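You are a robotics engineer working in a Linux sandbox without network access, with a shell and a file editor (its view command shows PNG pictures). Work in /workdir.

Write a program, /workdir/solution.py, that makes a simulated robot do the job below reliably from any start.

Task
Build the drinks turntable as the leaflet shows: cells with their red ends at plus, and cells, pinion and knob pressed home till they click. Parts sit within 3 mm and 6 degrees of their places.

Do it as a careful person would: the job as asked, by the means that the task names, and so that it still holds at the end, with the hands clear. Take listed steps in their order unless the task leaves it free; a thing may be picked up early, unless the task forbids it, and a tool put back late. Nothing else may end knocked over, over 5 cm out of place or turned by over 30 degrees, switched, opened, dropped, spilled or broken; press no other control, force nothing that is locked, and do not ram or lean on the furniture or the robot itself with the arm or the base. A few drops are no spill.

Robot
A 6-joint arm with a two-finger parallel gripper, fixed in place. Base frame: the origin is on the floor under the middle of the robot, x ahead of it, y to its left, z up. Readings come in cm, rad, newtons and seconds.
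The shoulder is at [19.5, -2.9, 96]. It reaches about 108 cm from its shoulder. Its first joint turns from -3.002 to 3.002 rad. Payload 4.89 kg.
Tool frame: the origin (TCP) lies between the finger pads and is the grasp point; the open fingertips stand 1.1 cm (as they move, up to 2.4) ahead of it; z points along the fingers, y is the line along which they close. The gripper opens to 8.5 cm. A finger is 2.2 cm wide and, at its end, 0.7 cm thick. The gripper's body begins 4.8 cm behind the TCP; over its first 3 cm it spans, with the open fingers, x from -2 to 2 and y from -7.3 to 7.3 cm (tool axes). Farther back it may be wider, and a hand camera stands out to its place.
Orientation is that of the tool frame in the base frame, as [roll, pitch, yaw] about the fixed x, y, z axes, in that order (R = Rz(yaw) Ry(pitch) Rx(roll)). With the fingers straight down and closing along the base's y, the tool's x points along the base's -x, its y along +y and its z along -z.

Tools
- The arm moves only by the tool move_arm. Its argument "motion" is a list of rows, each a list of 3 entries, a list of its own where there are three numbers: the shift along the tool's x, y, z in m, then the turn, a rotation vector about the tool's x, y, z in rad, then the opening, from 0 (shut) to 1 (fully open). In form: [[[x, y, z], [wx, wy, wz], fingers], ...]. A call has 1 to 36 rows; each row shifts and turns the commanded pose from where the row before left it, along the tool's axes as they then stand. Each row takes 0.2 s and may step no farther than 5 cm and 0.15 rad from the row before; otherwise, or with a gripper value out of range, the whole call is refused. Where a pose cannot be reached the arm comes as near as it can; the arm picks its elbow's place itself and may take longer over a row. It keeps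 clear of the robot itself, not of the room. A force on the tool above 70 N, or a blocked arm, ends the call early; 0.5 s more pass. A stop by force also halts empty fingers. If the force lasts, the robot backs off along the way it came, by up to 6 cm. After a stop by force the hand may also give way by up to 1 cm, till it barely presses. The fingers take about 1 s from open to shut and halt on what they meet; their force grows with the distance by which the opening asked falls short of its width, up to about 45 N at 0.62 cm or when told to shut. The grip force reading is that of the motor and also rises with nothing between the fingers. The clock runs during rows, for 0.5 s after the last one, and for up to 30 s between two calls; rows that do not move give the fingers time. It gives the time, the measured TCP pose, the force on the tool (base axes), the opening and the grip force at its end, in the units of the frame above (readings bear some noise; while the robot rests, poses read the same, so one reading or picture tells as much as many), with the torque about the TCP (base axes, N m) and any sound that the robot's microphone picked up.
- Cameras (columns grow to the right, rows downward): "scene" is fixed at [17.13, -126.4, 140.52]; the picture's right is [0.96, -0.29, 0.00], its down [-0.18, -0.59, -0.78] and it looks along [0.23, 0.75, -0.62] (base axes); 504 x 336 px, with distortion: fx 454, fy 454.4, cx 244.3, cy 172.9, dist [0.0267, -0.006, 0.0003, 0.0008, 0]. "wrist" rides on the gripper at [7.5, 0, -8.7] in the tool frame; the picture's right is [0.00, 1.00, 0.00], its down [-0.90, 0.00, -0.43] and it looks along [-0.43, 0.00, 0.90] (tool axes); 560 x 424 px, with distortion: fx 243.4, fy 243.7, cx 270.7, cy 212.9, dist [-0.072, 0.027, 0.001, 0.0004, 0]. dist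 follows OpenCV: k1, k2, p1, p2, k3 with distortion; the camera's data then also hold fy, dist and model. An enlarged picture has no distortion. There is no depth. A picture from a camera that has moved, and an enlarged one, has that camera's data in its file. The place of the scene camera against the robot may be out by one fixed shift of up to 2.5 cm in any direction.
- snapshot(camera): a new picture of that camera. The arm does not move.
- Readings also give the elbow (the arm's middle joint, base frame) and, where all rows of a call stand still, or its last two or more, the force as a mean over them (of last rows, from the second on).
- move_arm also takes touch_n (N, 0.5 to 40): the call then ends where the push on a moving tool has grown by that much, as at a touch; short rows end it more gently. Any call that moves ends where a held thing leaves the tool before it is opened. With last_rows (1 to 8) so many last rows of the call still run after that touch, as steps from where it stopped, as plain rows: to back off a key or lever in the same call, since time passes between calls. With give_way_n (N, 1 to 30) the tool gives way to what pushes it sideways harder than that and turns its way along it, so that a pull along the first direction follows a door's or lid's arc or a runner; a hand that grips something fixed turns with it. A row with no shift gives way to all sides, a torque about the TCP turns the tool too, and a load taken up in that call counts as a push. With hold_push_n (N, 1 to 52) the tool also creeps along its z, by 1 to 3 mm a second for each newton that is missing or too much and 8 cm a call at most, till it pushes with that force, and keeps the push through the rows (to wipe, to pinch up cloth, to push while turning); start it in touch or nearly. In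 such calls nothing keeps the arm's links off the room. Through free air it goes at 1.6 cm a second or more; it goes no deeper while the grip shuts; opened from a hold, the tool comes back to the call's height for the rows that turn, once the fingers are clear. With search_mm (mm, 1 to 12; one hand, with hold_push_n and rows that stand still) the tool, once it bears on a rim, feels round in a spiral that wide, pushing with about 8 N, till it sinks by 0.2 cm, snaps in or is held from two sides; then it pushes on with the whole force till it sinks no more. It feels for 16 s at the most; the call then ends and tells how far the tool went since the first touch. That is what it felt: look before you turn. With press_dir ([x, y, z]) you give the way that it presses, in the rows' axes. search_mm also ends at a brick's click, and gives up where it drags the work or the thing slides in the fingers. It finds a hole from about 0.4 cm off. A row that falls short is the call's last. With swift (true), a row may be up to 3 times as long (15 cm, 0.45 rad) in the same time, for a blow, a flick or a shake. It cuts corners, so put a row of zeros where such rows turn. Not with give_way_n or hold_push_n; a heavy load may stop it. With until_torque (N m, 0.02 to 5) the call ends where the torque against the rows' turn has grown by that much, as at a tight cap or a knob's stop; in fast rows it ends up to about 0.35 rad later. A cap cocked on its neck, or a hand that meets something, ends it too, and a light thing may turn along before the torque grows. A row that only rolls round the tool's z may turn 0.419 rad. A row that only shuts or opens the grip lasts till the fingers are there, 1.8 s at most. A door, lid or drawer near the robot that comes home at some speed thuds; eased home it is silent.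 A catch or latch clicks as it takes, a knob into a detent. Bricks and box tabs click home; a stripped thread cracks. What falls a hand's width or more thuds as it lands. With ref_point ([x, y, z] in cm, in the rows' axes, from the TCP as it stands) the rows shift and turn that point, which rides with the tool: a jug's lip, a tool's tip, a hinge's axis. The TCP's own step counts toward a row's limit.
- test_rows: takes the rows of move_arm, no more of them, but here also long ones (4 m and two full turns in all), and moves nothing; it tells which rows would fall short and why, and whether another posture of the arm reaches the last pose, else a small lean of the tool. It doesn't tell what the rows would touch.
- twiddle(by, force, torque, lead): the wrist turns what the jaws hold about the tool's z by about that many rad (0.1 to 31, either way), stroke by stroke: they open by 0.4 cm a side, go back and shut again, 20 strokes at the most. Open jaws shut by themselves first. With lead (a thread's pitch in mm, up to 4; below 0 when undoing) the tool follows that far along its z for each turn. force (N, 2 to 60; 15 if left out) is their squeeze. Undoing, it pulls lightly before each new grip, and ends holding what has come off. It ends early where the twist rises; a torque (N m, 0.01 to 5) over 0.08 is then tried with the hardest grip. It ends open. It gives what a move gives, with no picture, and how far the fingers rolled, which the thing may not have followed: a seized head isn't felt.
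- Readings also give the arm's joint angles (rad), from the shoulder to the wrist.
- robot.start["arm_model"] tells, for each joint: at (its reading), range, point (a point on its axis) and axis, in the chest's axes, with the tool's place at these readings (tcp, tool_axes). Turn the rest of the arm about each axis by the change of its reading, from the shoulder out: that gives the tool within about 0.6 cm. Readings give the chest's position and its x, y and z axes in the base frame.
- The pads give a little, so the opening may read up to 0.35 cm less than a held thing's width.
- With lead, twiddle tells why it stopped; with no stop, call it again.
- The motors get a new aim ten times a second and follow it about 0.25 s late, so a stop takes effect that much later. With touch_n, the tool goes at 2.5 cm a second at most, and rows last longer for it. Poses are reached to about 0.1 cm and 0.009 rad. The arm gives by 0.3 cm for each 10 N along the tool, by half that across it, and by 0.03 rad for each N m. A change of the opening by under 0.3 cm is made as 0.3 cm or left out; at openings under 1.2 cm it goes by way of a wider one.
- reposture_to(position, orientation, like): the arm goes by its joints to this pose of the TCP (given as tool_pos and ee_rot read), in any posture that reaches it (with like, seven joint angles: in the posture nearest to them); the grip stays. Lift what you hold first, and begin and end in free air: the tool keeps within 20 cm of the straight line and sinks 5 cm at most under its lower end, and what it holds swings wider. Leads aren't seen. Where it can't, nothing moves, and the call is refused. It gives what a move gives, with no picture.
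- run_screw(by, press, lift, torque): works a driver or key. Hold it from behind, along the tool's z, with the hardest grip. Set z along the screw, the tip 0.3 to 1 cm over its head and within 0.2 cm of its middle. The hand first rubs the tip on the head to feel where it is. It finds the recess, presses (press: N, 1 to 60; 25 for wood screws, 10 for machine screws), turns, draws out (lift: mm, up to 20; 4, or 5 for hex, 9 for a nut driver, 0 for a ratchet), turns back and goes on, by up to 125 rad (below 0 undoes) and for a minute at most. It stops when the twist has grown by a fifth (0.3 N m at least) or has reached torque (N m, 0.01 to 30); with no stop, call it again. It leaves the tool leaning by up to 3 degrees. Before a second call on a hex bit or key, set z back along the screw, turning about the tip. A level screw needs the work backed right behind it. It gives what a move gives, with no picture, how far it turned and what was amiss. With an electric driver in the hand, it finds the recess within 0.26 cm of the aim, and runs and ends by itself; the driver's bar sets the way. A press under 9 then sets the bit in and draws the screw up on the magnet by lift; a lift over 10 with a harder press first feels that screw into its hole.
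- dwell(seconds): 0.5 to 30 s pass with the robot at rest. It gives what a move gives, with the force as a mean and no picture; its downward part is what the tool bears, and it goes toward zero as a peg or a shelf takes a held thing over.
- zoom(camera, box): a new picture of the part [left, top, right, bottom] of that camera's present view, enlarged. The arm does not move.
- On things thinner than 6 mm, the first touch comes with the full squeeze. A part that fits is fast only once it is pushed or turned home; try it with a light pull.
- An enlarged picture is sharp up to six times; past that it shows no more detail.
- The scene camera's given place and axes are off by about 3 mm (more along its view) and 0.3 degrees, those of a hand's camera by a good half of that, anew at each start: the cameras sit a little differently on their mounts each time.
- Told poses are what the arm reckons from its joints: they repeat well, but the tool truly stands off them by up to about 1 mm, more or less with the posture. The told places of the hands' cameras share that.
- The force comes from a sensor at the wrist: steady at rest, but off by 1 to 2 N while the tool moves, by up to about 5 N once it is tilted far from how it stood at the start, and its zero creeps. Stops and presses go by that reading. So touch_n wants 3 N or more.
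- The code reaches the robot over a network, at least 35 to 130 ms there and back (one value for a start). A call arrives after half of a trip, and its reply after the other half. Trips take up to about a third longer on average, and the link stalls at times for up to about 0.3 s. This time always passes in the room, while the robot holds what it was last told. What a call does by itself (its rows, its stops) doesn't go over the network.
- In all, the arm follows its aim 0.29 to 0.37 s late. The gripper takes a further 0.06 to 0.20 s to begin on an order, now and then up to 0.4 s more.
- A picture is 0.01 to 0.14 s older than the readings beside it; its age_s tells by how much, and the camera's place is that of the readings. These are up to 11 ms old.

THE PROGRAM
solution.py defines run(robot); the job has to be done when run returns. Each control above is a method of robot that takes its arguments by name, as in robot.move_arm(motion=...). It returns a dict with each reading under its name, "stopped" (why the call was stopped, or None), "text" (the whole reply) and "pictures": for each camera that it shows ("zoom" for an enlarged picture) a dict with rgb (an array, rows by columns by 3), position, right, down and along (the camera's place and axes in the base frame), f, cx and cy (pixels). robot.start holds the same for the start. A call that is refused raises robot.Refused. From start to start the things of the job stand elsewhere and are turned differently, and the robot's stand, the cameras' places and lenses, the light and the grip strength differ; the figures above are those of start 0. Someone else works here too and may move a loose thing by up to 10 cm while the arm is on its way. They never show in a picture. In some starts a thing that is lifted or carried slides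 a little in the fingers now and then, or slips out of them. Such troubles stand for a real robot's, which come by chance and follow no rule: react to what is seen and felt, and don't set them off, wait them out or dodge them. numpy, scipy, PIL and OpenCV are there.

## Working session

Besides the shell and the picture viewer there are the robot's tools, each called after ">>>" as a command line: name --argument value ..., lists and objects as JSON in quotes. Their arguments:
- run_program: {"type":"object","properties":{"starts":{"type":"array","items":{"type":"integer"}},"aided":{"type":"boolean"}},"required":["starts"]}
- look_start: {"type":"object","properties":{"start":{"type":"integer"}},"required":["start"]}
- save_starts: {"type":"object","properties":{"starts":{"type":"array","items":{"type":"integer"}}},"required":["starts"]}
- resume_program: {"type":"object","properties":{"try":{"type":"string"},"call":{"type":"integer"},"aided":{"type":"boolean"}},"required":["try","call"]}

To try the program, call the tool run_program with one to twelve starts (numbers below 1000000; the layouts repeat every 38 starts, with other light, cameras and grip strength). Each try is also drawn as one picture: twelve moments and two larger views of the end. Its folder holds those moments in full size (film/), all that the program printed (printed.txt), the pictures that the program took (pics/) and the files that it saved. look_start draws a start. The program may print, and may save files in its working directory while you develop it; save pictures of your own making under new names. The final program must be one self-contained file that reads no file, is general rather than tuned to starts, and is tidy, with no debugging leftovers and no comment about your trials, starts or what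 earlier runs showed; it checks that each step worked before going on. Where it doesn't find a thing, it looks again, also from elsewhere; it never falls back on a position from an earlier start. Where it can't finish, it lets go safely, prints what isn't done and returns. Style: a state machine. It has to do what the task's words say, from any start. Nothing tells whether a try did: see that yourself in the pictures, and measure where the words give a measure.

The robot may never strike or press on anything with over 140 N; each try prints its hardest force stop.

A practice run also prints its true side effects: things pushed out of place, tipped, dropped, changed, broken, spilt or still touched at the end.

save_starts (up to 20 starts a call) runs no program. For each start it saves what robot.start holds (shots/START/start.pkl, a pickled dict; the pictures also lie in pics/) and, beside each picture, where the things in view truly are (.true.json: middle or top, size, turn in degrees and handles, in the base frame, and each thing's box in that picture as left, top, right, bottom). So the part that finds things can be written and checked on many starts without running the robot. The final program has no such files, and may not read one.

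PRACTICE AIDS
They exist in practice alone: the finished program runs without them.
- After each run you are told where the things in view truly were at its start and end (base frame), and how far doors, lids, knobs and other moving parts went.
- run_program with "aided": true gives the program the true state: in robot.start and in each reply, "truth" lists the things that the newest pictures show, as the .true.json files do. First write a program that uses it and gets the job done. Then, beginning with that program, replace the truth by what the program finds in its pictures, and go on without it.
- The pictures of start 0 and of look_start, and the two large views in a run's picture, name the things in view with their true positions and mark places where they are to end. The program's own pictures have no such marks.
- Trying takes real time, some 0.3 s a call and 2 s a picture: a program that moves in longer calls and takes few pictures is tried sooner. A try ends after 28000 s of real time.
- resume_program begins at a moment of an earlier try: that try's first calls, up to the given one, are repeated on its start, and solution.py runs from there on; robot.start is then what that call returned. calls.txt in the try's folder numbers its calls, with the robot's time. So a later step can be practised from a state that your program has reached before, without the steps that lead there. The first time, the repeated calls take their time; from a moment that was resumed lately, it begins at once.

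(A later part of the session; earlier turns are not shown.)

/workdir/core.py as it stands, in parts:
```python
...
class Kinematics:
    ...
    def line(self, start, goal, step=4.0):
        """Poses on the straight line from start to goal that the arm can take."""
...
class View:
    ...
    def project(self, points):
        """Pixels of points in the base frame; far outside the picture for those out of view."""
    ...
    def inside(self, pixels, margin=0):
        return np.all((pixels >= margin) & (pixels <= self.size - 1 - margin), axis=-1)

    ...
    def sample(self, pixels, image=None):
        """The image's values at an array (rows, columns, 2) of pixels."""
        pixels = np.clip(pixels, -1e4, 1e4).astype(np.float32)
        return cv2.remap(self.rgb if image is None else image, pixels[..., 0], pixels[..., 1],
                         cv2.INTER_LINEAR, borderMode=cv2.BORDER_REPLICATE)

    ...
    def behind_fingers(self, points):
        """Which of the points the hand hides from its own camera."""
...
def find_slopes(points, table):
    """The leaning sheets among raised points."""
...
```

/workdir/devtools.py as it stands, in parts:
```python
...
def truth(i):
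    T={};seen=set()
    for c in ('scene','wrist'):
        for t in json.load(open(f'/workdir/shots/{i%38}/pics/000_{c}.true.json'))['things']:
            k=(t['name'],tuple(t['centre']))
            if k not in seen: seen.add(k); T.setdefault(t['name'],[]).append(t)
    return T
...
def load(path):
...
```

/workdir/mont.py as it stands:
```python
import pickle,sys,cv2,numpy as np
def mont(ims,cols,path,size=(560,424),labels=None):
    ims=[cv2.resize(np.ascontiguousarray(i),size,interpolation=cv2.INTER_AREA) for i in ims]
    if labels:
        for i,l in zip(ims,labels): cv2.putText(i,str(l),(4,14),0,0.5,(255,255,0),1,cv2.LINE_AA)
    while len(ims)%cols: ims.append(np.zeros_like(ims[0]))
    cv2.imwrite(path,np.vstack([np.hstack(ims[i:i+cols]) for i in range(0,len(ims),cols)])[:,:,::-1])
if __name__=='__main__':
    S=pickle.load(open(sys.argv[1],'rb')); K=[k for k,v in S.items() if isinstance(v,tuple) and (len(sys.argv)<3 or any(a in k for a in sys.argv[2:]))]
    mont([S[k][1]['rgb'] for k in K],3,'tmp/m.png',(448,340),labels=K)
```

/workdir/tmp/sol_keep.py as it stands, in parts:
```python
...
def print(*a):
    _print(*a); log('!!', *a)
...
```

View /workdir/tmp/m.png

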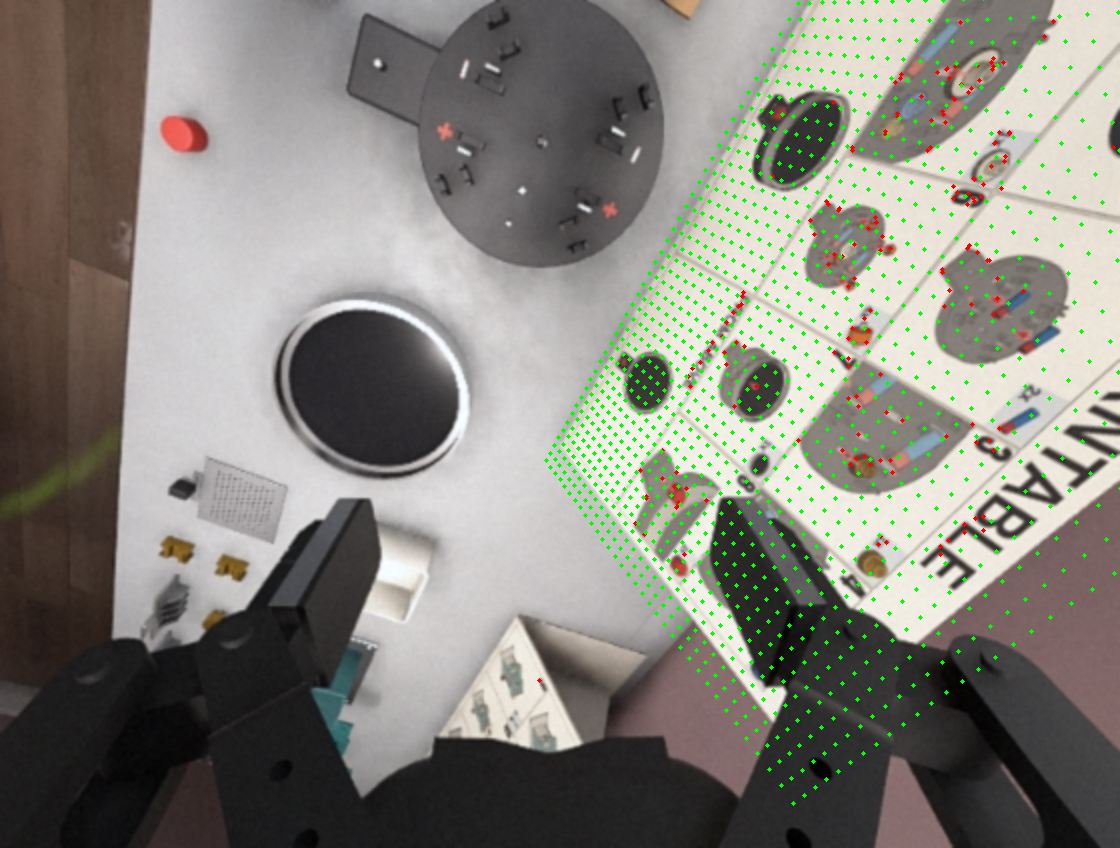

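```bash
cd /workdir && python3 - <<'P'
from devtools import *
import glob
for i in range(38):
    for t in truth(i).get('leaflet',[]): print(i,t['size'],end=';')
print()
rows=[]
for d in ['024_start24','020_start2','024_start21','022_start3','024_start22','022_start12']:
    K=load(f'runs/{d}/save.pkl'); sv=[k for k in K if k[0]=='survey'][0]
    sl=find_slopes(sv[3],74.); s=sl[0]; print(d,len(sl),s.low,s.high)
    x,y=np.meshgrid(np.arange(-45,45,.2),np.arange(36,-2,-.2)); P=s.frame(np.stack([x,y,0*x],-1))
    row=[]
    for v in sv[2][::2]:
        px=v.project(P); im=v.sample(px)*(v.inside(px)&~v.behind_fingers(P))[...,None].astype(np.uint8)
        im=np.ascontiguousarray(im)
        for e in (s.low[0]+3.5,s.high[0]-3.5): cv2.line(im,(int((e+45)*5),0),(int((e+45)*5),12),(0,255,0),2)
        row.append(im)
    rows.append(np.hstack(row))
Image.fromarray(np.vstack(rows)).save('tmp/m.png')
P
```

```text
6 [42.0, 19.3, 26.5];7 [42.0, 19.3, 26.5];28 [42.0, 19.3, 26.5];
024_start24 1 [-18.41660464   0.        ] [28.60500864 33.        ]
020_start2 1 [-12.07044356   0.        ] [13.75768078 33.        ]
024_start21 1 [-18.69087821   0.        ] [29.27404323 33.        ]
022_start3 1 [-20.09035359   0.        ] [24.29178516 33.        ]
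024_start22 1 [-14.74049608   0.        ] [22.93147341 33.        ]
022_start12 1 [-20.1235527   0.       ] [27.12295061 33.        ]
```

View /workdir/tmp/m.png

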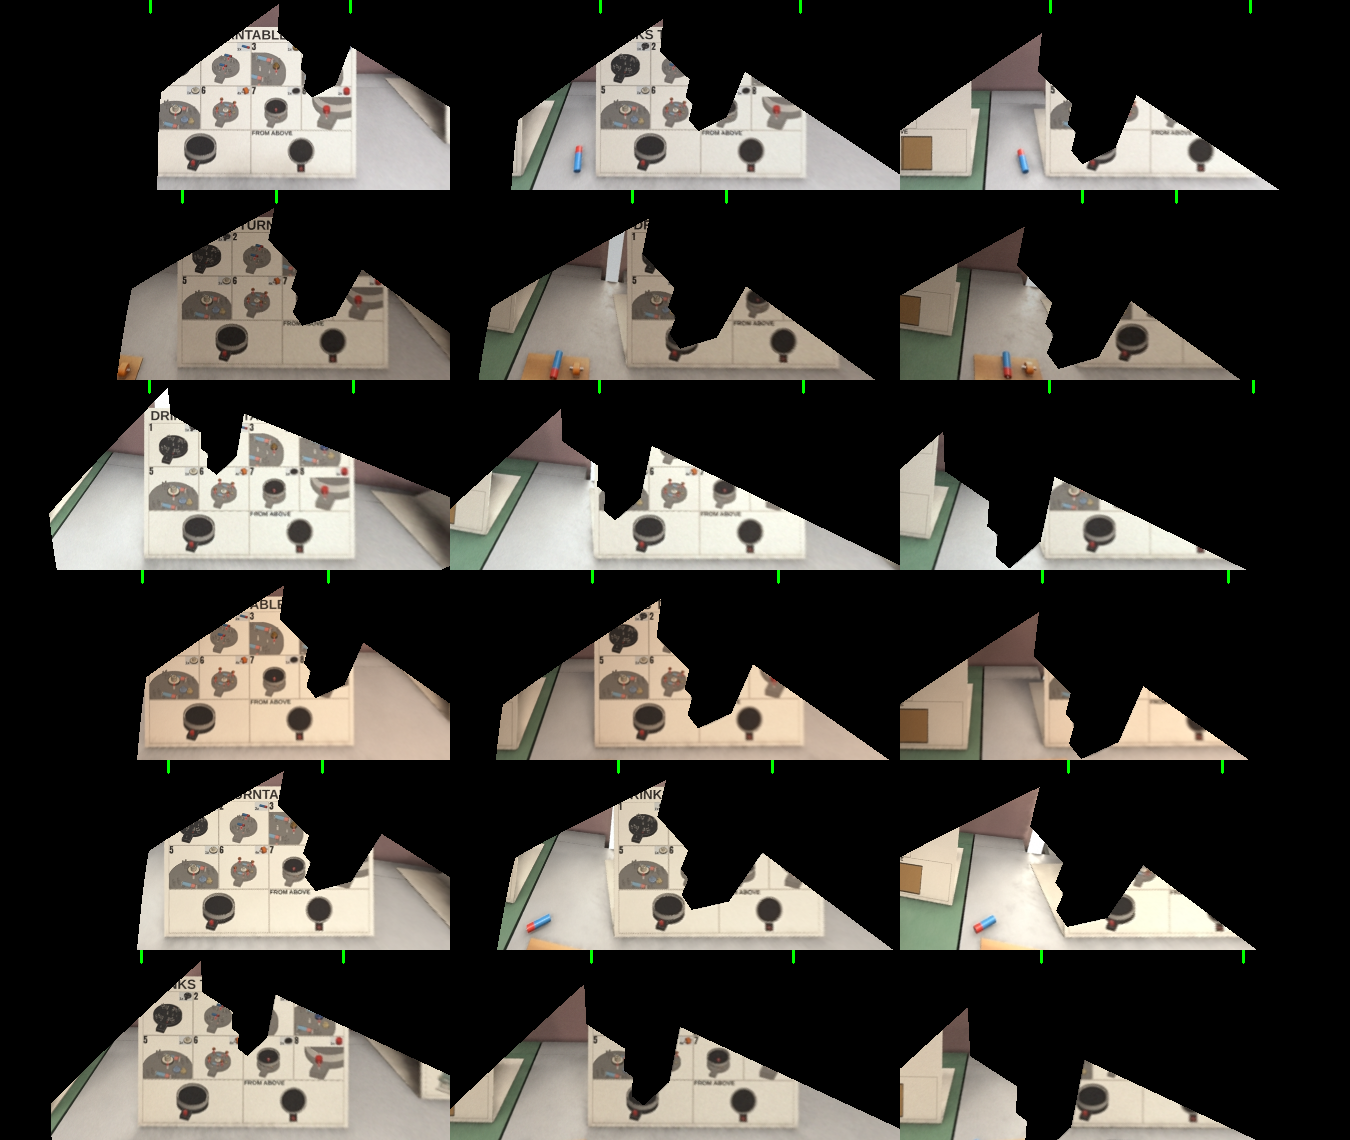

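```bash
cd /workdir && ls && cat mk.sh && wc -l src/* && cat src/head* src/a_geometry.py src/b_arm.py
```

```text
core.py
dev_tail.py
devtools.py
exp2.py
exp_common.py
lib0.py
mk.sh
mkcore.sh
mont.py
pics
runs
shots
solution.py
src
src_v0
src_v1
start0
stitch.py
summ.py
t_bench.py
t_confirm.py
t_find.py
t_hover.py
t_room.py
tmp
tri.py
cd /workdir; sh mkcore.sh; cat core.py dev_tail.py > solution.py; python3 -m pyflakes solution.py 2>/dev/null; python3 -c "import ast;ast.parse(open('solution.py').read())"
   110 src/a_geometry.py
   194 src/b_arm.py
   257 src/c_view.py
   166 src/d_base.py
   153 src/e_shapes.py
   105 src/f_eyes.py
   114 src/g_finder.py
   108 src/h_room.py
    21 src/head.py
   274 src/i_parts.py
   136 src/j_bench.py
   128 src/k_pilot.py
   230 src/l_lookout.py
   287 src/m_builder.py
  2283 total
"""Builds the drinks turntable in the leaflet's order: cells, gears, rollers, platter, knob.

The hand's camera finds the base and the parts and fits their outlines. Each part is measured
again in the fingers, lowered into its seat by feel, pressed till it clicks where it has to,
and checked by sight before the next one. Builder, at the end, is the state machine.
"""
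import copy
import enum
import functools
import itertools
from dataclasses import dataclass

import cv2
import numpy as np
from scipy.optimize import least_squares
from scipy.sparse.csgraph import connected_components
from scipy.spatial.transform import Rotation


class Setback(Exception):
    """A step did not work out. The message tells what was seen or felt."""
# ---------------------------------------------------------------- geometry (cm, rad)

UP = np.array([0.0, 0.0, 1.0])


def unit(v):
    v = np.asarray(v, float)
    return v / np.linalg.norm(v, axis=-1, keepdims=True)


def wrap(angle):
    return (angle + np.pi) % (2 * np.pi) - np.pi


def level(heading):
    """The horizontal unit vector of a heading."""
    return np.array([np.cos(heading), np.sin(heading), 0.0])


def heading_of(v):
    return float(np.arctan2(v[1], v[0]))


def turn(rotvec):
    return Rotation.from_rotvec(rotvec).as_matrix()


def rotvec_of(matrix):
    return Rotation.from_matrix(matrix).as_rotvec()


def angle_between(a, b):
    return float(np.arctan2(np.linalg.norm(np.cross(a, b)), np.dot(a, b)))


def swing(a, b):
    """The rotation vector of the shortest turn that takes direction a to direction b."""
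    axis = np.cross(a, b)
    if np.linalg.norm(axis) < 1e-9:
        return np.zeros(3) if np.dot(a, b) > 0 else np.pi * across(a)[0]
    return unit(axis) * angle_between(a, b)


def across(axis):
    """Two unit vectors that make a right-handed frame with the axis."""
    e1 = unit(np.cross(np.eye(3)[np.argmin(np.abs(axis))], axis))
    return e1, np.cross(axis, e1)


def flat_distance(a, b):
    return float(np.hypot(a[0] - b[0], a[1] - b[1]))


def headings(count):
    return np.arange(count) * 2 * np.pi / count


def hand_down(heading, pitch=0.0):
    """Tool axes with the fingers down and the camera towards the heading.

    A positive pitch leans the fingertips towards the camera's side.
    """
    x = level(heading)
    return np.column_stack([x, np.cross(-UP, x), -UP]) @ turn([0, pitch, 0])


class Pose:
    """A place p with axes R (its columns)."""

    def __init__(self, p, R=None):
        self.p = np.array(p, float)
        self.R = np.eye(3) if R is None else np.array(R, float)

    def __call__(self, points):
        return np.asarray(points, float) @ self.R.T + self.p

    def __matmul__(self, other):
        return Pose(self(other.p), self.R @ other.R)

    def inverse(self):
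        return Pose(-self.R.T @ self.p, self.R.T)

    def shifted(self, shift):
        return Pose(self.p + shift, self.R)

    def turned(self, rotvec, pivot):
        rotation = turn(rotvec)
        return Pose(pivot + rotation @ (self.p - pivot), rotation @ self.R)

    def towards(self, other, share):
        return Pose(self.p + share * (other.p - self.p), self.R @ turn(share * rotvec_of(self.R.T @ other.R)))

    def angle_to(self, other):
        return float(np.linalg.norm(rotvec_of(self.R.T @ other.R)))

    def at_height(self, z):
        return Pose([self.p[0], self.p[1], z], self.R)

    @property
    def axis(self):
        return self.R[:, 2]

    @property
    def heading(self):
        return heading_of(self.R[:, 0])


def along_axis(p, axis):
    """A pose whose z lies along the axis."""
    return Pose(p, turn(swing(UP, unit(axis))))
# ---------------------------------------------------------------- the arm

FULL_OPENING = 8.5
FINGER_HALF_WIDTH = 1.1
LEAST_STRETCH = 23.0


def tip_reach(opening):
    """How far the fingertips stand ahead of the TCP at this opening."""
    return float(np.interp(opening, [0, 1.2, 2.4, 3.5, 5.0, 7.0, 8.5],
                           [2.41, 2.44, 2.39, 2.30, 2.09, 1.63, 1.08]))


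def hand_boxes(opening):
    """The low and the high corners, in tool axes, of boxes round the gripper and its fingers."""
    tip, gap = tip_reach(opening), opening / 2
    boxes = [([-3.8, -7.3, -16], [3.8, 7.3, -7.8]), ([-2, -7.3, -7.8], [2, 7.3, -4.8])]
    for x, inner, outer, front, back in ((FINGER_HALF_WIDTH + 0.03, -0.01, 0.8, 0.03, -3.9),
                                         (0.8, 0.7, 1.7, -0.9, -3.9), (2, 0.3, 3.2, -3.7, -7.4)):
        for side in (1, -1):
            y = sorted([side * (gap + inner), side * (gap + outer)])
            boxes.append(([-x, y[0], tip + back], [x, y[1], tip + front]))
    return np.array(boxes, float)


class Kinematics:
    """Tells which tool poses the arm can take with its wrist pointing down."""

    def __init__(self, start):
        model = start['arm_model']
        point, axis = np.array(model['point']), np.array(model['axis'])
        tool_z = np.array(model['tool_axes'][2])

        def in_plane(v):
            return np.linalg.norm(v - axis[1] * (v @ axis[1]))

        self.origin = point[0] + start['chest position']
        self.span = in_plane(point[3] - point[1]) + in_plane(point[4] - point[3])
        self.side = (point[5] - point[0]) @ axis[1]
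        self.wrist = abs((point[6] - point[5]) @ axis[5])
        self.hand = (np.array(model['tcp']) - point[5]) @ tool_z
        self.roll_limit = model['range'][6][1]

    def solve(self, pose):
        """The arm's stretch (cm), the heading of its plane and the last joint's angle."""
        centre = pose.p - self.hand * pose.axis - self.origin
        radius = max(np.hypot(*centre[:2]), self.side + 1)
        plane = heading_of(centre) - np.arcsin(self.side / radius)
        normal = level(plane + np.pi / 2)
        inward = unit(np.cross(normal, pose.axis))
        stretch = np.linalg.norm(centre + self.wrist * inward - self.side * normal)
        x = pose.R[:, 0]
        roll = np.arctan2(np.cross(inward, x) @ pose.axis, inward @ x)
        return stretch, plane, roll

    def can_reach(self, pose, spare=1.0):
        stretch, _, roll = self.solve(pose)
        return LEAST_STRETCH + spare < stretch < self.span - spare and abs(roll) < self.roll_limit - spare / 4

    def towards_robot(self, point):
        """The heading at which the last joint stands in the middle of its range."""
        return self.solve(Pose(point, hand_down(0)))[1] + np.pi

    def leaned(self, pose, pivot, spare):
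        """The pose, leaned about the pivot just enough for the arm to stretch to it."""
        stretch, plane, _ = self.solve(pose)
        axis = level(plane + np.pi / 2) * (1 if stretch < self.span / 2 else -1)
        for lean in np.arange(0, 0.9, 0.01):
            tried = pose.turned(lean * axis, pivot)
            if LEAST_STRETCH + spare < self.solve(tried)[0] < self.span - spare:
                break
        return tried

    def split(self, pose):
        """A tool's axes as a lean and a heading that is unwrapped like the last joint."""
        lean = swing(-UP, pose.axis)
        heading = heading_of(turn(-lean) @ pose.R[:, 0])
        _, plane, roll = self.solve(pose)
        middle = plane + np.pi - roll
        return lean, middle + wrap(heading - middle)

    def line(self, start, goal, step=4.0):
        """Poses on the straight line from start to goal that the arm can take."""
        lean0, heading0 = self.split(start)
        lean1, heading1 = self.split(goal)
        angle = abs(heading1 - heading0) + np.linalg.norm(lean1 - lean0)
        count = int(np.ceil(max(np.linalg.norm(goal.p - start.p), 30 * angle, 1e-6) / step))
        poses = [Pose(start.p + t * (goal.p - start.p),
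                      turn(lean0 + t * (lean1 - lean0)) @ hand_down(heading0 + t * (heading1 - heading0)))
                 for t in np.arange(1, count + 1) / count]
        return [self.leaned(pose, pose.p, 0.5) for pose in poses]


class Arm:
    """Moves the tool to poses in the base frame and keeps the latest readings.

    aim is the pose that the robot was last told to take, width the opening asked of it.
    """

    def __init__(self, robot):
        self.robot = robot
        self.kinematics = Kinematics(robot.start)
        self.reading = robot.start
        self.aim = self.pose
        self.width = FULL_OPENING
        self.clicks = 0

    @property
    def pose(self):
        axes = Rotation.from_euler('xyz', self.reading['ee_rot']).as_matrix()
        return Pose(self.reading['tool_pos'], axes)

    @property
    def force(self):
        return np.array(self.reading['contact_force'], float)

    @property
    def opening(self):
        return self.reading['opening']

    def follow(self, poses, touch=None):
        """Sends the poses as rows. With touch (N), tells whether the tool met something."""
        if not all(self.kinematics.can_reach(pose, 0.1) for pose in poses):
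            raise Setback('the way leads out of the arm\'s reach')
        way = [self.aim]
        for pose in poses:
            last = way[-1]
            count = 1 + int(max(np.linalg.norm(pose.p - last.p) / 4.9, last.angle_to(pose) / 0.145))
            way += [last.towards(pose, k / count) for k in range(1, count + 1)]
        fingers = float(np.clip(self.width / FULL_OPENING, 0, 1))
        for first in range(0, len(way) - 1, 36):
            part = way[first:first + 37]
            steps = [a.inverse() @ b for a, b in zip(part, part[1:])]
            rows = [[(s.p / 100).tolist(), rotvec_of(s.R).tolist(), fingers] for s in steps]
            self.reading = self.robot.move_arm(motion=rows, **({'touch_n': touch} if touch else {}))
            self.aim = part[-1]
            self.clicks += sum(line.startswith('heard') and ('snap' in line or 'click' in line)
                               for line in self.reading['text'].splitlines())
            give = 1 + 0.07 * np.linalg.norm(self.force)
            astray = np.linalg.norm(self.pose.p - self.aim.p) > give or self.pose.angle_to(self.aim) > 0.05 * give
            if self.reading['stopped'] or astray:
                self.aim = self.pose
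                if touch and self.reading['stopped']:
                    return True
                raise Setback(self.reading['stopped'] or 'the arm fell short of its aim')
        return False

    def move(self, *goals, step=4.0):
        """Moves through free air and comes to rest."""
        poses = [self.aim]
        for goal in goals:
            poses += self.kinematics.line(poses[-1], goal, step)
        self.follow(poses[1:] + [poses[-1]] * 2)
        self.aim = self.aim.towards(self.pose, 0.3)

    def rise(self, height, step=1.5):
        self.move(self.aim.shifted(height * UP), step=step)

    def nudge(self, shift, spin=(0, 0, 0)):
        self.follow([Pose(self.aim.p + shift, turn(spin) @ self.aim.R)] * 2)

    def close_in(self, goal, start, stop):
        """Comes down from start to stop cm over the goal, steering out what the joints lag by."""
        for turn_no, height in enumerate([*np.linspace(start, stop, 4), stop, stop, stop]):
            miss = goal.p + height * UP - self.pose.p
            if turn_no >= 4 and np.hypot(*miss[:2]) < 0.06:
                break
            self.nudge(miss * [0.8, 0.8, 1], 0.5 * rotvec_of(goal.R @ self.pose.R.T))

    def feel_down(self, depth, touch=4.0):
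        """Goes down slowly by depth or till the tool meets something; tells whether it did."""
        count = int(depth / 0.22) + 1
        return self.follow([self.aim.shifted(-depth * k / count * UP) for k in range(1, count + 1)], touch)

    def set_fingers(self, width):
        self.width = width
        self.follow([self.aim] * 2)

    def push_down(self, floor, limit):
        """Lowers the tool in small steps, giving way to side forces, till it pushes with limit(gap).

        floor: the tool's height with the part home. Returns the gap that is left to it.
        """
        zero = self.force
        for _ in range(60):
            gap, push = self.pose.p[2] - floor, self.force - zero
            if abs(push).max() > 2: log('   gap %.2f' % gap, push.round(1), self.clicks)
            if push[2] > limit(gap) or gap < -0.35:
                break
            side = np.sign(push[:2]) * np.maximum(np.abs(push[:2]) - 1, 0)
            self.nudge(np.r_[np.clip(0.012 * side, -0.06, 0.06), -0.18 if push[2] < 14 else -0.25])
        if push[2] > 3:
            self.nudge((self.pose.p[2] - self.aim.p[2]) * UP)
        return gap
```

```bash
cd /workdir && cat src/c_view.py src/d_base.py
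```

```text
# ---------------------------------------------------------------- pictures

DARK_LEVEL = 25


class View:
    """A picture with its camera's pose and lens."""

    def __init__(self, picture):
        self.rgb = np.ascontiguousarray(picture['rgb'])
        axes = np.column_stack([picture[k] for k in ('right', 'down', 'along')])
        self.told = Pose(picture['position'], Rotation.from_matrix(axes).as_matrix())
        self.camera = self.told
        self.tool = None
        self.opening = FULL_OPENING
        self.cast = np.zeros(3, np.float32)
        self.focal = np.array([picture['f'], picture.get('fy', picture['f'])], float)
        self.centre = np.array([picture['cx'], picture['cy']], float)
        self.dist = np.array(picture.get('dist', np.zeros(5)), float)
        self.size = np.array(self.rgb.shape[1::-1])

    def project(self, points):
        """Pixels of points in the base frame; far outside the picture for those out of view."""
        q = (np.asarray(points, float) - self.camera.p) @ self.camera.R
        depth = np.maximum(q[..., 2], 1e-3)
        x, y = q[..., 0] / depth, q[..., 1] / depth
        if self.dist.any():
            k1, k2, p1, p2, k3 = self.dist
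            r2 = np.minimum(x * x + y * y, 3.0)
            scale = 1 + r2 * (k1 + r2 * (k2 + r2 * k3))
            x, y = (x * scale + 2 * p1 * x * y + p2 * (r2 + 2 * x * x),
                    y * scale + p1 * (r2 + 2 * y * y) + 2 * p2 * x * y)
        return np.stack([x, y], -1) * self.focal + self.centre

    def inside(self, pixels, margin=0):
        return np.all((pixels >= margin) & (pixels <= self.size - 1 - margin), axis=-1)

    def rays(self, pixels):
        """The directions in which pixels look, in base axes."""
        pixels = np.asarray(pixels, float)
        lens = np.array([[self.focal[0], 0, self.centre[0]], [0, self.focal[1], self.centre[1]], [0, 0, 1]])
        xy = cv2.undistortPoints(pixels.reshape(-1, 1, 2), lens, self.dist).reshape(pixels.shape)
        return np.concatenate([xy, np.ones_like(xy[..., :1])], axis=-1) @ self.camera.R.T

    def on_plane(self, pixels, z):
        """The points at height z that pixels show."""
        rays = self.rays(pixels)
        return self.camera.p + rays * (z - self.camera.p[2]) / np.minimum(rays[..., 2:], -1e-3)

    def sample(self, pixels, image=None):
        """The image's values at an array (rows, columns, 2) of pixels."""
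        pixels = np.clip(pixels, -1e4, 1e4).astype(np.float32)
        return cv2.remap(self.rgb if image is None else image, pixels[..., 0], pixels[..., 1],
                         cv2.INTER_LINEAR, borderMode=cv2.BORDER_REPLICATE)

    def shrunk(self, factor):
        small = copy.copy(self)
        for cached in ('smooth', 'tones', 'brightness'):
            vars(small).pop(cached, None)
        small.rgb = cv2.resize(self.rgb, None, fx=1 / factor, fy=1 / factor, interpolation=cv2.INTER_AREA)
        small.focal, small.centre = self.focal / factor, (self.centre + 0.5) / factor - 0.5
        small.size = np.array(small.rgb.shape[1::-1])
        return small

    def seen_from(self, frame):
        """The same picture with its poses given in another frame."""
        view = copy.copy(self)
        view.camera, view.tool = frame.inverse() @ self.camera, frame.inverse() @ self.tool
        return view

    def colours(self, points):
        """The colours at an array (rows, columns, 3) of points: logarithms, without the cast."""
        return np.log(self.sample(self.project(points)).astype(np.float32) + 10) - self.cast

    def scale_at(self, point):
        """Pixels to the centimetre at a point."""
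        return self.focal[0] / max((point - self.camera.p) @ self.camera.axis, 1e-3)

    def smooth(self):
        return cv2.GaussianBlur(self.rgb.astype(np.float32), (0, 0), 0.8)

    def tones(self):
        """Colours on a scale on which an edge weighs much the same in light and in shade."""
        return np.log(self.smooth + DARK_LEVEL)

    def brightness(self):
        return self.tones.mean(axis=2)

    def behind_fingers(self, points):
        """Which of the points the hand hides from its own camera."""
        if self.tool is None:
            return np.zeros(np.shape(points)[:-1], bool)
        to_tool = self.tool.inverse()
        eye = to_tool(self.camera.p)
        rays = to_tool(points) - eye
        rays[np.abs(rays) < 1e-9] = 1e-9
        hidden = np.zeros(rays.shape[:-1], bool)
        for low, high in hand_boxes(self.opening):
            a, b = (low - eye) / rays, (high - eye) / rays
            enter, leave = np.minimum(a, b).max(axis=-1), np.maximum(a, b).min(axis=-1)
            hidden |= (enter < leave) & (enter < 1) & (leave > 0)
        return hidden


# ---------------------------------------------------------------- fitting outlines to edges

EDGE_STEP = 0.5
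EDGE_CONTRAST = 0.012


def polygon_outline(corners, spacing, trim=0.0):
    """Points and tangents along a chain of corners, without the last bit at each corner."""
    points, tangents = [], []
    for a, b in zip(corners[:-1], corners[1:]):
        a, b = np.array(a, float), np.array(b, float)
        length = np.linalg.norm(b - a) - 2 * trim
        count = max(1, round(length / spacing))
        direction = unit(b - a)
        points.append(a + direction * (trim + (np.arange(count)[:, None] + 0.5) * length / count))
        tangents.append(np.tile(direction, (count, 1)))
    return np.vstack(points), np.vstack(tangents)


def circle_outline(radius, z, spacing):
    count = int(np.clip(2 * np.pi * radius / spacing, 12, 160))
    a = (np.arange(count) + 0.5) * 2 * np.pi / count
    return (np.column_stack([radius * np.cos(a), radius * np.sin(a), np.full(count, z)]),
            np.column_stack([-np.sin(a), np.cos(a), np.zeros(count)]))


def joined(outlines):
    return tuple(np.vstack(column) for column in zip(*outlines))


def edge_strengths(view, pixels, normals, reach):
    """The strength of the edges met on a line across each outline point, and their offsets."""
    steps = np.arange(-reach - 1, reach + 1.01, EDGE_STEP)
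    line = pixels[:, None] + normals[:, None] * steps[:, None]
    along = normals[:, None, ::-1] * [1, -1]
    profile = sum(view.sample(line + k * along, view.smooth) for k in (-1.2, 0, 1.2)) / 3
    profile /= profile.mean(axis=1, keepdims=True) + DARK_LEVEL
    change = np.sqrt(np.mean((profile[:, 2:] - profile[:, :-2]) ** 2, axis=2)) / (2 * EDGE_STEP)
    return change, steps[1:-1]


def nearest_edges(view, pixels, normals, reach, contrast=EDGE_CONTRAST):
    """For each outline point the offset of the edge that suits it best, and that edge's weight."""
    change, steps = edge_strengths(view, pixels, normals, reach)
    left, middle, right = change[:, :-2], change[:, 1:-1], change[:, 2:]
    clear = np.where((middle >= left) & (middle > right), middle / (middle + 3 * contrast), 0)
    best = np.argmax(clear * np.exp(-0.5 * (steps[1:-1] / (0.8 * reach)) ** 2), axis=1)
    rows = np.arange(len(pixels))
    a, b, c = left[rows, best], middle[rows, best], right[rows, best]
    between = np.clip(0.5 * (a - c) / np.minimum(a - 2 * b + c, -1e-9), -0.5, 0.5)
    return steps[1:-1][best] + EDGE_STEP * between, np.where(b > contrast, clear[rows, best], 0)


def drawn(view, pose, points, tangents):
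    """An outline in the picture: the points that lie in it, their pixels and their normals."""
    pixels = view.project(pose(points))
    ahead = view.project(pose(points + 0.01 * tangents)) - pixels
    keep = view.inside(pixels, 3) & (np.linalg.norm(ahead, axis=1) > 1e-6)
    keep &= ~view.behind_fingers(pose(points))
    return points[keep], pixels[keep], unit(ahead[keep])[:, ::-1] * [1, -1]


def nudged(pose, motion):
    """A pose after a small shift and a small turn about its own place, in base axes."""
    return Pose(pose.p + motion[:3], turn(motion[3:]) @ pose.R)


def freedoms(shifts=(), turns=(), lever=(0, 0, 0)):
    """The small motions that a fit may use, as rows of a shift and a turn.

    lever: from the point that the turns are about to the pose's place.
    """
    return np.array([[*s, 0, 0, 0] for s in shifts] + [[*np.cross(t, lever), *t] for t in turns], float)


SHIFTING = freedoms(np.eye(3)[:2])
SHIFTING_FREELY = freedoms(np.eye(3))
SLIDING = freedoms(np.eye(3)[:2], [UP])
STANDING = freedoms(np.eye(3), [UP])


@dataclass
class Fit:
    pose: Pose
    support: float
    count: int


def best_fit(fits):
    return max(fits, key=lambda fit: fit.support, default=Fit(None, 0.0, 0))


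def fit_outline(views, outline, pose, free, reaches, tight=1.0, contrast=EDGE_CONTRAST):
    """Moves a pose along its freedoms until outline(view, pose) lies on the views' edges.

    The support is the share of the outline that ends within tight pixels of an edge.
    """
    support, count = 0.0, 0
    for reach in reaches:
        rates, offsets, weights = [], [], []
        for view in views:
            points, pixels, normals = drawn(view, pose, *outline(view, pose))
            if len(points) == 0:
                continue
            offset, weight = nearest_edges(view, pixels, normals, reach, contrast)
            moved = [view.project(nudged(pose, 1e-4 * f)(points)) - pixels for f in free]
            rates.append(np.einsum('fnk,nk->nf', np.array(moved), normals) / 1e-4)
            offsets.append(offset)
            weights.append(weight)
        if sum(map(len, offsets)) < 12:
            return Fit(pose, 0.0, 0)
        rates, offsets, weights = np.vstack(rates), np.concatenate(offsets), np.concatenate(weights)
        step = np.zeros(len(free))
        for spread in max(0.2 * reach, 0.5) * np.array([3, 2, 1.4, 1, 1, 1]):
            w = weights / (1 + ((offsets - rates @ step) / spread) ** 2) ** 2
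            normal = rates.T @ (rates * w[:, None])
            damping = 1e-3 * np.diag(np.diag(normal)) + 10 * np.eye(len(free))
            step = np.linalg.solve(normal + damping, rates.T @ (w * offsets))
        pose = nudged(pose, step @ free)
        count = len(offsets)
        support = float(np.mean((np.abs(offsets - rates @ step) < tight) & (weights > 0)))
    return Fit(pose, support, count)


def edge_maps(view, blur):
    """For each of eight directions, how clearly an edge runs across it at each pixel."""
    tones = cv2.GaussianBlur(view.tones, (0, 0), blur)
    gx, gy = cv2.Sobel(tones, -1, 1, 0) / 8, cv2.Sobel(tones, -1, 0, 1) / 8
    strengths = np.array([np.sqrt(np.mean((gx * np.cos(a) + gy * np.sin(a)) ** 2, axis=2))
                          for a in np.arange(8, dtype=np.float32) * np.float32(np.pi / 8)])
    crosswise = np.roll(strengths, 4, axis=0)
    return (strengths - crosswise) / (strengths + crosswise + 0.06 / np.hypot(blur, 1))


def slide_outline(view, outline, poses, slack):
    """Slides each pose up to slack cm sideways till its outline meets edges; the best come first."""
    view = view.shrunk(max(1.0, slack * view.scale_at(poses[0].p) / 20))
    reach = int(slack * view.scale_at(poses[0].p)) + 1
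    maps = np.pad(edge_maps(view, 1.2), ((0, 0), (reach, reach), (reach, reach)))
    results = []
    for pose in poses:
        _, pixels, normals = drawn(view, pose, *outline(view, pose))
        directions = np.round(np.arctan2(normals[:, 1], normals[:, 0]) * 8 / np.pi).astype(int) % 8
        total = np.zeros((2 * reach + 1, 2 * reach + 1), np.float32)
        for (u, v), direction in zip(np.round(pixels).astype(int), directions):
            total += maps[direction, v:v + 2 * reach + 1, u:u + 2 * reach + 1]
        row, column = np.unravel_index(np.argmax(total), total.shape)
        pixel = view.project(pose.p) + [column - reach, row - reach]
        results.append((float(total.max()) / (len(pixels) + 10), Pose(view.on_plane(pixel, pose.p[2]), pose.R)))
    return [pose for _, pose in sorted(results, key=lambda item: -item[0])]
# ---------------------------------------------------------------- the turntable's base
# Its frame: the origin is the middle of the deck, x points to the plus marks, -y along the tab.

DECK_HEIGHT = 2.8
DECK_RADIUS = 9.0
TAB_HALF_WIDTH = 2.6
TAB_END = 14.2
MARK_X, MARK_Y = 2.08, 6.71
KNOB_SEAT = np.array([0, -12.0, 0])


def flat_pose(p, heading):
    return Pose(p, turn(heading * UP))


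@functools.cache
def marks_outline():
    long, short = 0.52, 0.135
    arm = np.array([[short, -short, 0], [long, -short, 0], [long, short, 0], [short, short, 0]])
    plus = joined(polygon_outline(arm @ turn(k * np.pi / 2 * UP).T, 0.08, 0.06) for k in range(4))
    minus = polygon_outline([[-0.51, -0.125, 0], [0.51, -0.125, 0], [0.51, 0.125, 0],
                             [-0.51, 0.125, 0], [-0.51, -0.125, 0]], 0.08, 0.06)
    return joined((points + [side * MARK_X, end * MARK_Y, 0], tangents)
                  for side, (points, tangents) in ((1, plus), (-1, minus)) for end in (1, -1))


def silhouette(view, pose, points, tangents):
    """Edges of the base against the table: its foot on the camera's side, its top beyond."""
    facing = np.sum(np.cross(tangents, UP) * (pose.inverse()(view.camera.p) - points), axis=1) > 0
    return points + np.where(facing, -DECK_HEIGHT + 0.05, -0.1)[:, None] * UP, tangents


def tab_silhouette(view, pose):
    w = TAB_HALF_WIDTH
    corners = [[-w, -9.5, 0], [-w, -TAB_END, 0], [w, -TAB_END, 0], [w, -9.5, 0]]
    return silhouette(view, pose, *polygon_outline(corners, 0.2, 0.5))


def base_silhouette(view, pose):
    points, tangents = circle_outline(DECK_RADIUS - 0.03, 0, 0.5)
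    beside_tab = (points[:, 1] > 0) | (np.abs(points[:, 0]) > TAB_HALF_WIDTH + 0.8)
    return joined([silhouette(view, pose, points[beside_tab], tangents[beside_tab]), tab_silhouette(view, pose)])


@functools.cache
def base_points():
    """Points on the tops of the deck, the tab and all that stands on them."""
    def top(x0, x1, y0, y1, z, spacing=0.3):
        x, y = np.meshgrid(*(np.linspace(a, b, int((b - a) / spacing) + 2) for a, b in ((x0, x1), (y0, y1))))
        return np.column_stack([x.ravel(), y.ravel(), np.full(x.size, z)])

    deck = top(-9, 9, -9, 9, 0, 0.7)
    tops = [deck[np.hypot(deck[:, 0], deck[:, 1]) < DECK_RADIUS],
            top(-TAB_HALF_WIDTH, TAB_HALF_WIDTH, -TAB_END, -8.5, 0, 0.7)]
    holder = np.vstack([top(1.6, 2.2, 3.65, 5.75, 1.1), top(2.6, 2.8, 4.2, 5.2, 1.65)])
    tops += [holder * [x, y, 1] for x in (1, -1) for y in (1, -1)]
    fork = np.vstack([top(5.67, 6.02, -0.73, 0.73, 2.07), top(7.56, 7.91, -0.73, 0.73, 2.07)])
    tops += [fork @ turn((heading + np.pi / 4) * UP).T for heading in headings(4)]
    shafts = ((0, 0, 0.39, 1.92), (3.5, 0, 0.3, 1.4), (6, 0, 0.25, 1.18), (0, -12, 0.3, 1.08))
    return np.vstack(tops + [top(x - r, x + r, y - r, y + r, z) for x, y, r, z in shafts])


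def grid(centre, half, spacing):
    """Points (rows, columns, 3) on a level square round a centre."""
    steps = np.arange(-half, half + spacing / 2, spacing)
    x, y = np.meshgrid(steps, steps, indexing='ij')
    return np.asarray(centre, float) + np.stack([x, y, np.zeros_like(x)], -1)


def strongest(points, scores, apart, count):
    """The best-scoring points that lie at least a given distance apart."""
    scores, picked = scores.copy(), []
    while len(picked) < count and len(scores) and scores.max() > 0:
        best = np.argmax(scores)
        picked.append((points[best], float(scores[best])))
        scores[np.linalg.norm(points[:, :2] - points[best, :2], axis=1) < apart] = 0
    return picked


def dark_disc_scores(view, centres, radius, height, margin):
    """How well a dark disc whose top lies at each of the centres stands out from its ground."""
    scores = np.zeros(len(centres))
    normals = np.array([level(a) for a in headings(32)])
    seen = np.nonzero(view.inside(view.project(centres)))[0]
    for part in np.array_split(seen, len(seen) // 8000 + 1) if len(seen) else []:
        c = centres[part, None]
        facing = np.sum((view.camera.p - c) * normals, axis=2) > radius
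        drop = facing[..., None] * height * UP
        outer = view.project(c - drop + normals * (radius + margin))
        inner = view.project(c - drop + normals * (radius - margin))
        ground = view.sample(outer, view.brightness)
        step = np.minimum(ground - view.sample(inner, view.brightness),
                          ground - view.sample(view.project(c + normals * 0.7 * radius), view.brightness))
        scores[part] = np.mean(np.clip(step / 0.4, -0.5, 1) * view.inside(outer), axis=1)
    return scores


def tab_heading(view, centre):
    """The base's heading from where its dark tab sticks out, and how clearly it does."""
    axes = np.array([turn(heading * UP) for heading in headings(180)])

    def tone(xs, ys):
        points = np.array([[x, y, 0] for x in xs for y in ys])
        return view.sample(view.project(centre + np.einsum('hij,nj->hni', axes, points)), view.brightness)

    tab = np.quantile(tone((-2, -1, 1, 2), (-10, -11, -12.5, -13.5)), 0.8, axis=1)
    beside = np.mean(tone((-6, -4.5, -3.4, 3.4, 4.5, 6), (-10.5, -12, -13.5)), axis=1)
    best = np.argmax(beside - tab)
    return headings(180)[best], float((beside - tab)[best])


def base_candidates(view, centres, spacing):
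    """Rough poses of the base in a picture, the likeliest first."""
    scores = dark_disc_scores(view, centres, DECK_RADIUS, DECK_HEIGHT, max(0.5, 0.8 * spacing))
    found = []
    for centre, score in strongest(centres, scores, 8, 5):
        heading, clearness = tab_heading(view, centre)
        if score > 0.35:
            found.append((score + np.clip(clearness, 0, 0.4), flat_pose(centre, heading)))
    return [pose for _, pose in sorted(found, key=lambda item: -item[0])]


def lightness_of_marks(view, pose, shifts, every=1):
    """For each shift of the base, how much lighter than the deck the marks are at their edges."""
    points, tangents = (column[::every] for column in marks_outline())
    inner, outer = (view.project(pose(points + out * np.cross(tangents, UP)) + shifts[:, None])
                    for out in (-0.09, 0.15))
    return view.sample(inner, view.tones[..., 0]) - view.sample(outer, view.tones[..., 0])


def refit_marks(view, pose, free=SHIFTING, tight=1.5):
    """The base's pose, moved onto those of its marks that show. Only light marks support it."""
    reach = 0.22 * view.scale_at(pose.p)
    fit = fit_outline([view], lambda *_: marks_outline(), pose, free, [reach, reach / 2, 2.5, 2], tight)
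    points = fit.pose(marks_outline()[0])
    shown = view.inside(view.project(points), 3) & ~view.behind_fingers(points)
    lighter = lightness_of_marks(view, fit.pose, np.zeros((1, 3)))[0] > 0.12
    return Fit(fit.pose, min(fit.support, lighter[shown].sum() / max(shown.sum(), 1)), fit.count)


def fit_marks(view, pose):
    """The base's exact pose from the plus and minus marks on its deck."""
    shifts = grid([0, 0, 0], 0.6, 0.06).reshape(-1, 3)
    guesses = [pose.turned(spin * UP, pose.p) for spin in np.radians(np.arange(-4, 4.1, 0.5))]
    scores = np.array([np.clip(lightness_of_marks(view, guess, shifts, 3), -0.25, 0.25).mean(axis=1)
                       for guess in guesses])
    spin, shift = np.unravel_index(scores.argmax(), scores.shape)
    return refit_marks(view, guesses[spin].shifted(shifts[shift]), STANDING, 1.0)


def fit_tab(view, pose):
    """The base's pose from the outline of its tab, for when the platter hides the marks."""
    tab = pose(KNOB_SEAT)
    guesses = [pose.turned(spin * UP, tab) for spin in np.arange(-0.15, 0.16, 0.03)]
    pose = slide_outline(view, tab_silhouette, guesses, 1.5)[0]
    scale = view.scale_at(tab)
    return fit_outline([view], tab_silhouette, pose, SLIDING, [0.2 * scale, 0.12 * scale, 4, 4], 0.06 * scale)


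def refit_knob_shaft(view, pose):
    """The base's pose, shifted onto the bright bevel of the knob's shaft."""
    bevel = joined([circle_outline(0.3, 0.97, 0.04), circle_outline(0.2, 1.08, 0.04)])
    shaft = slide_outline(view, lambda *_: bevel, [pose @ Pose(KNOB_SEAT)], 0.3)[0]
    scale = view.scale_at(shaft.p)
    fit = fit_outline([view], lambda *_: bevel, shaft, SHIFTING, [0.04 * scale, 0.03 * scale, 2, 2], 1.5)
    return Fit(fit.pose @ Pose(-KNOB_SEAT), fit.support, fit.count)
```

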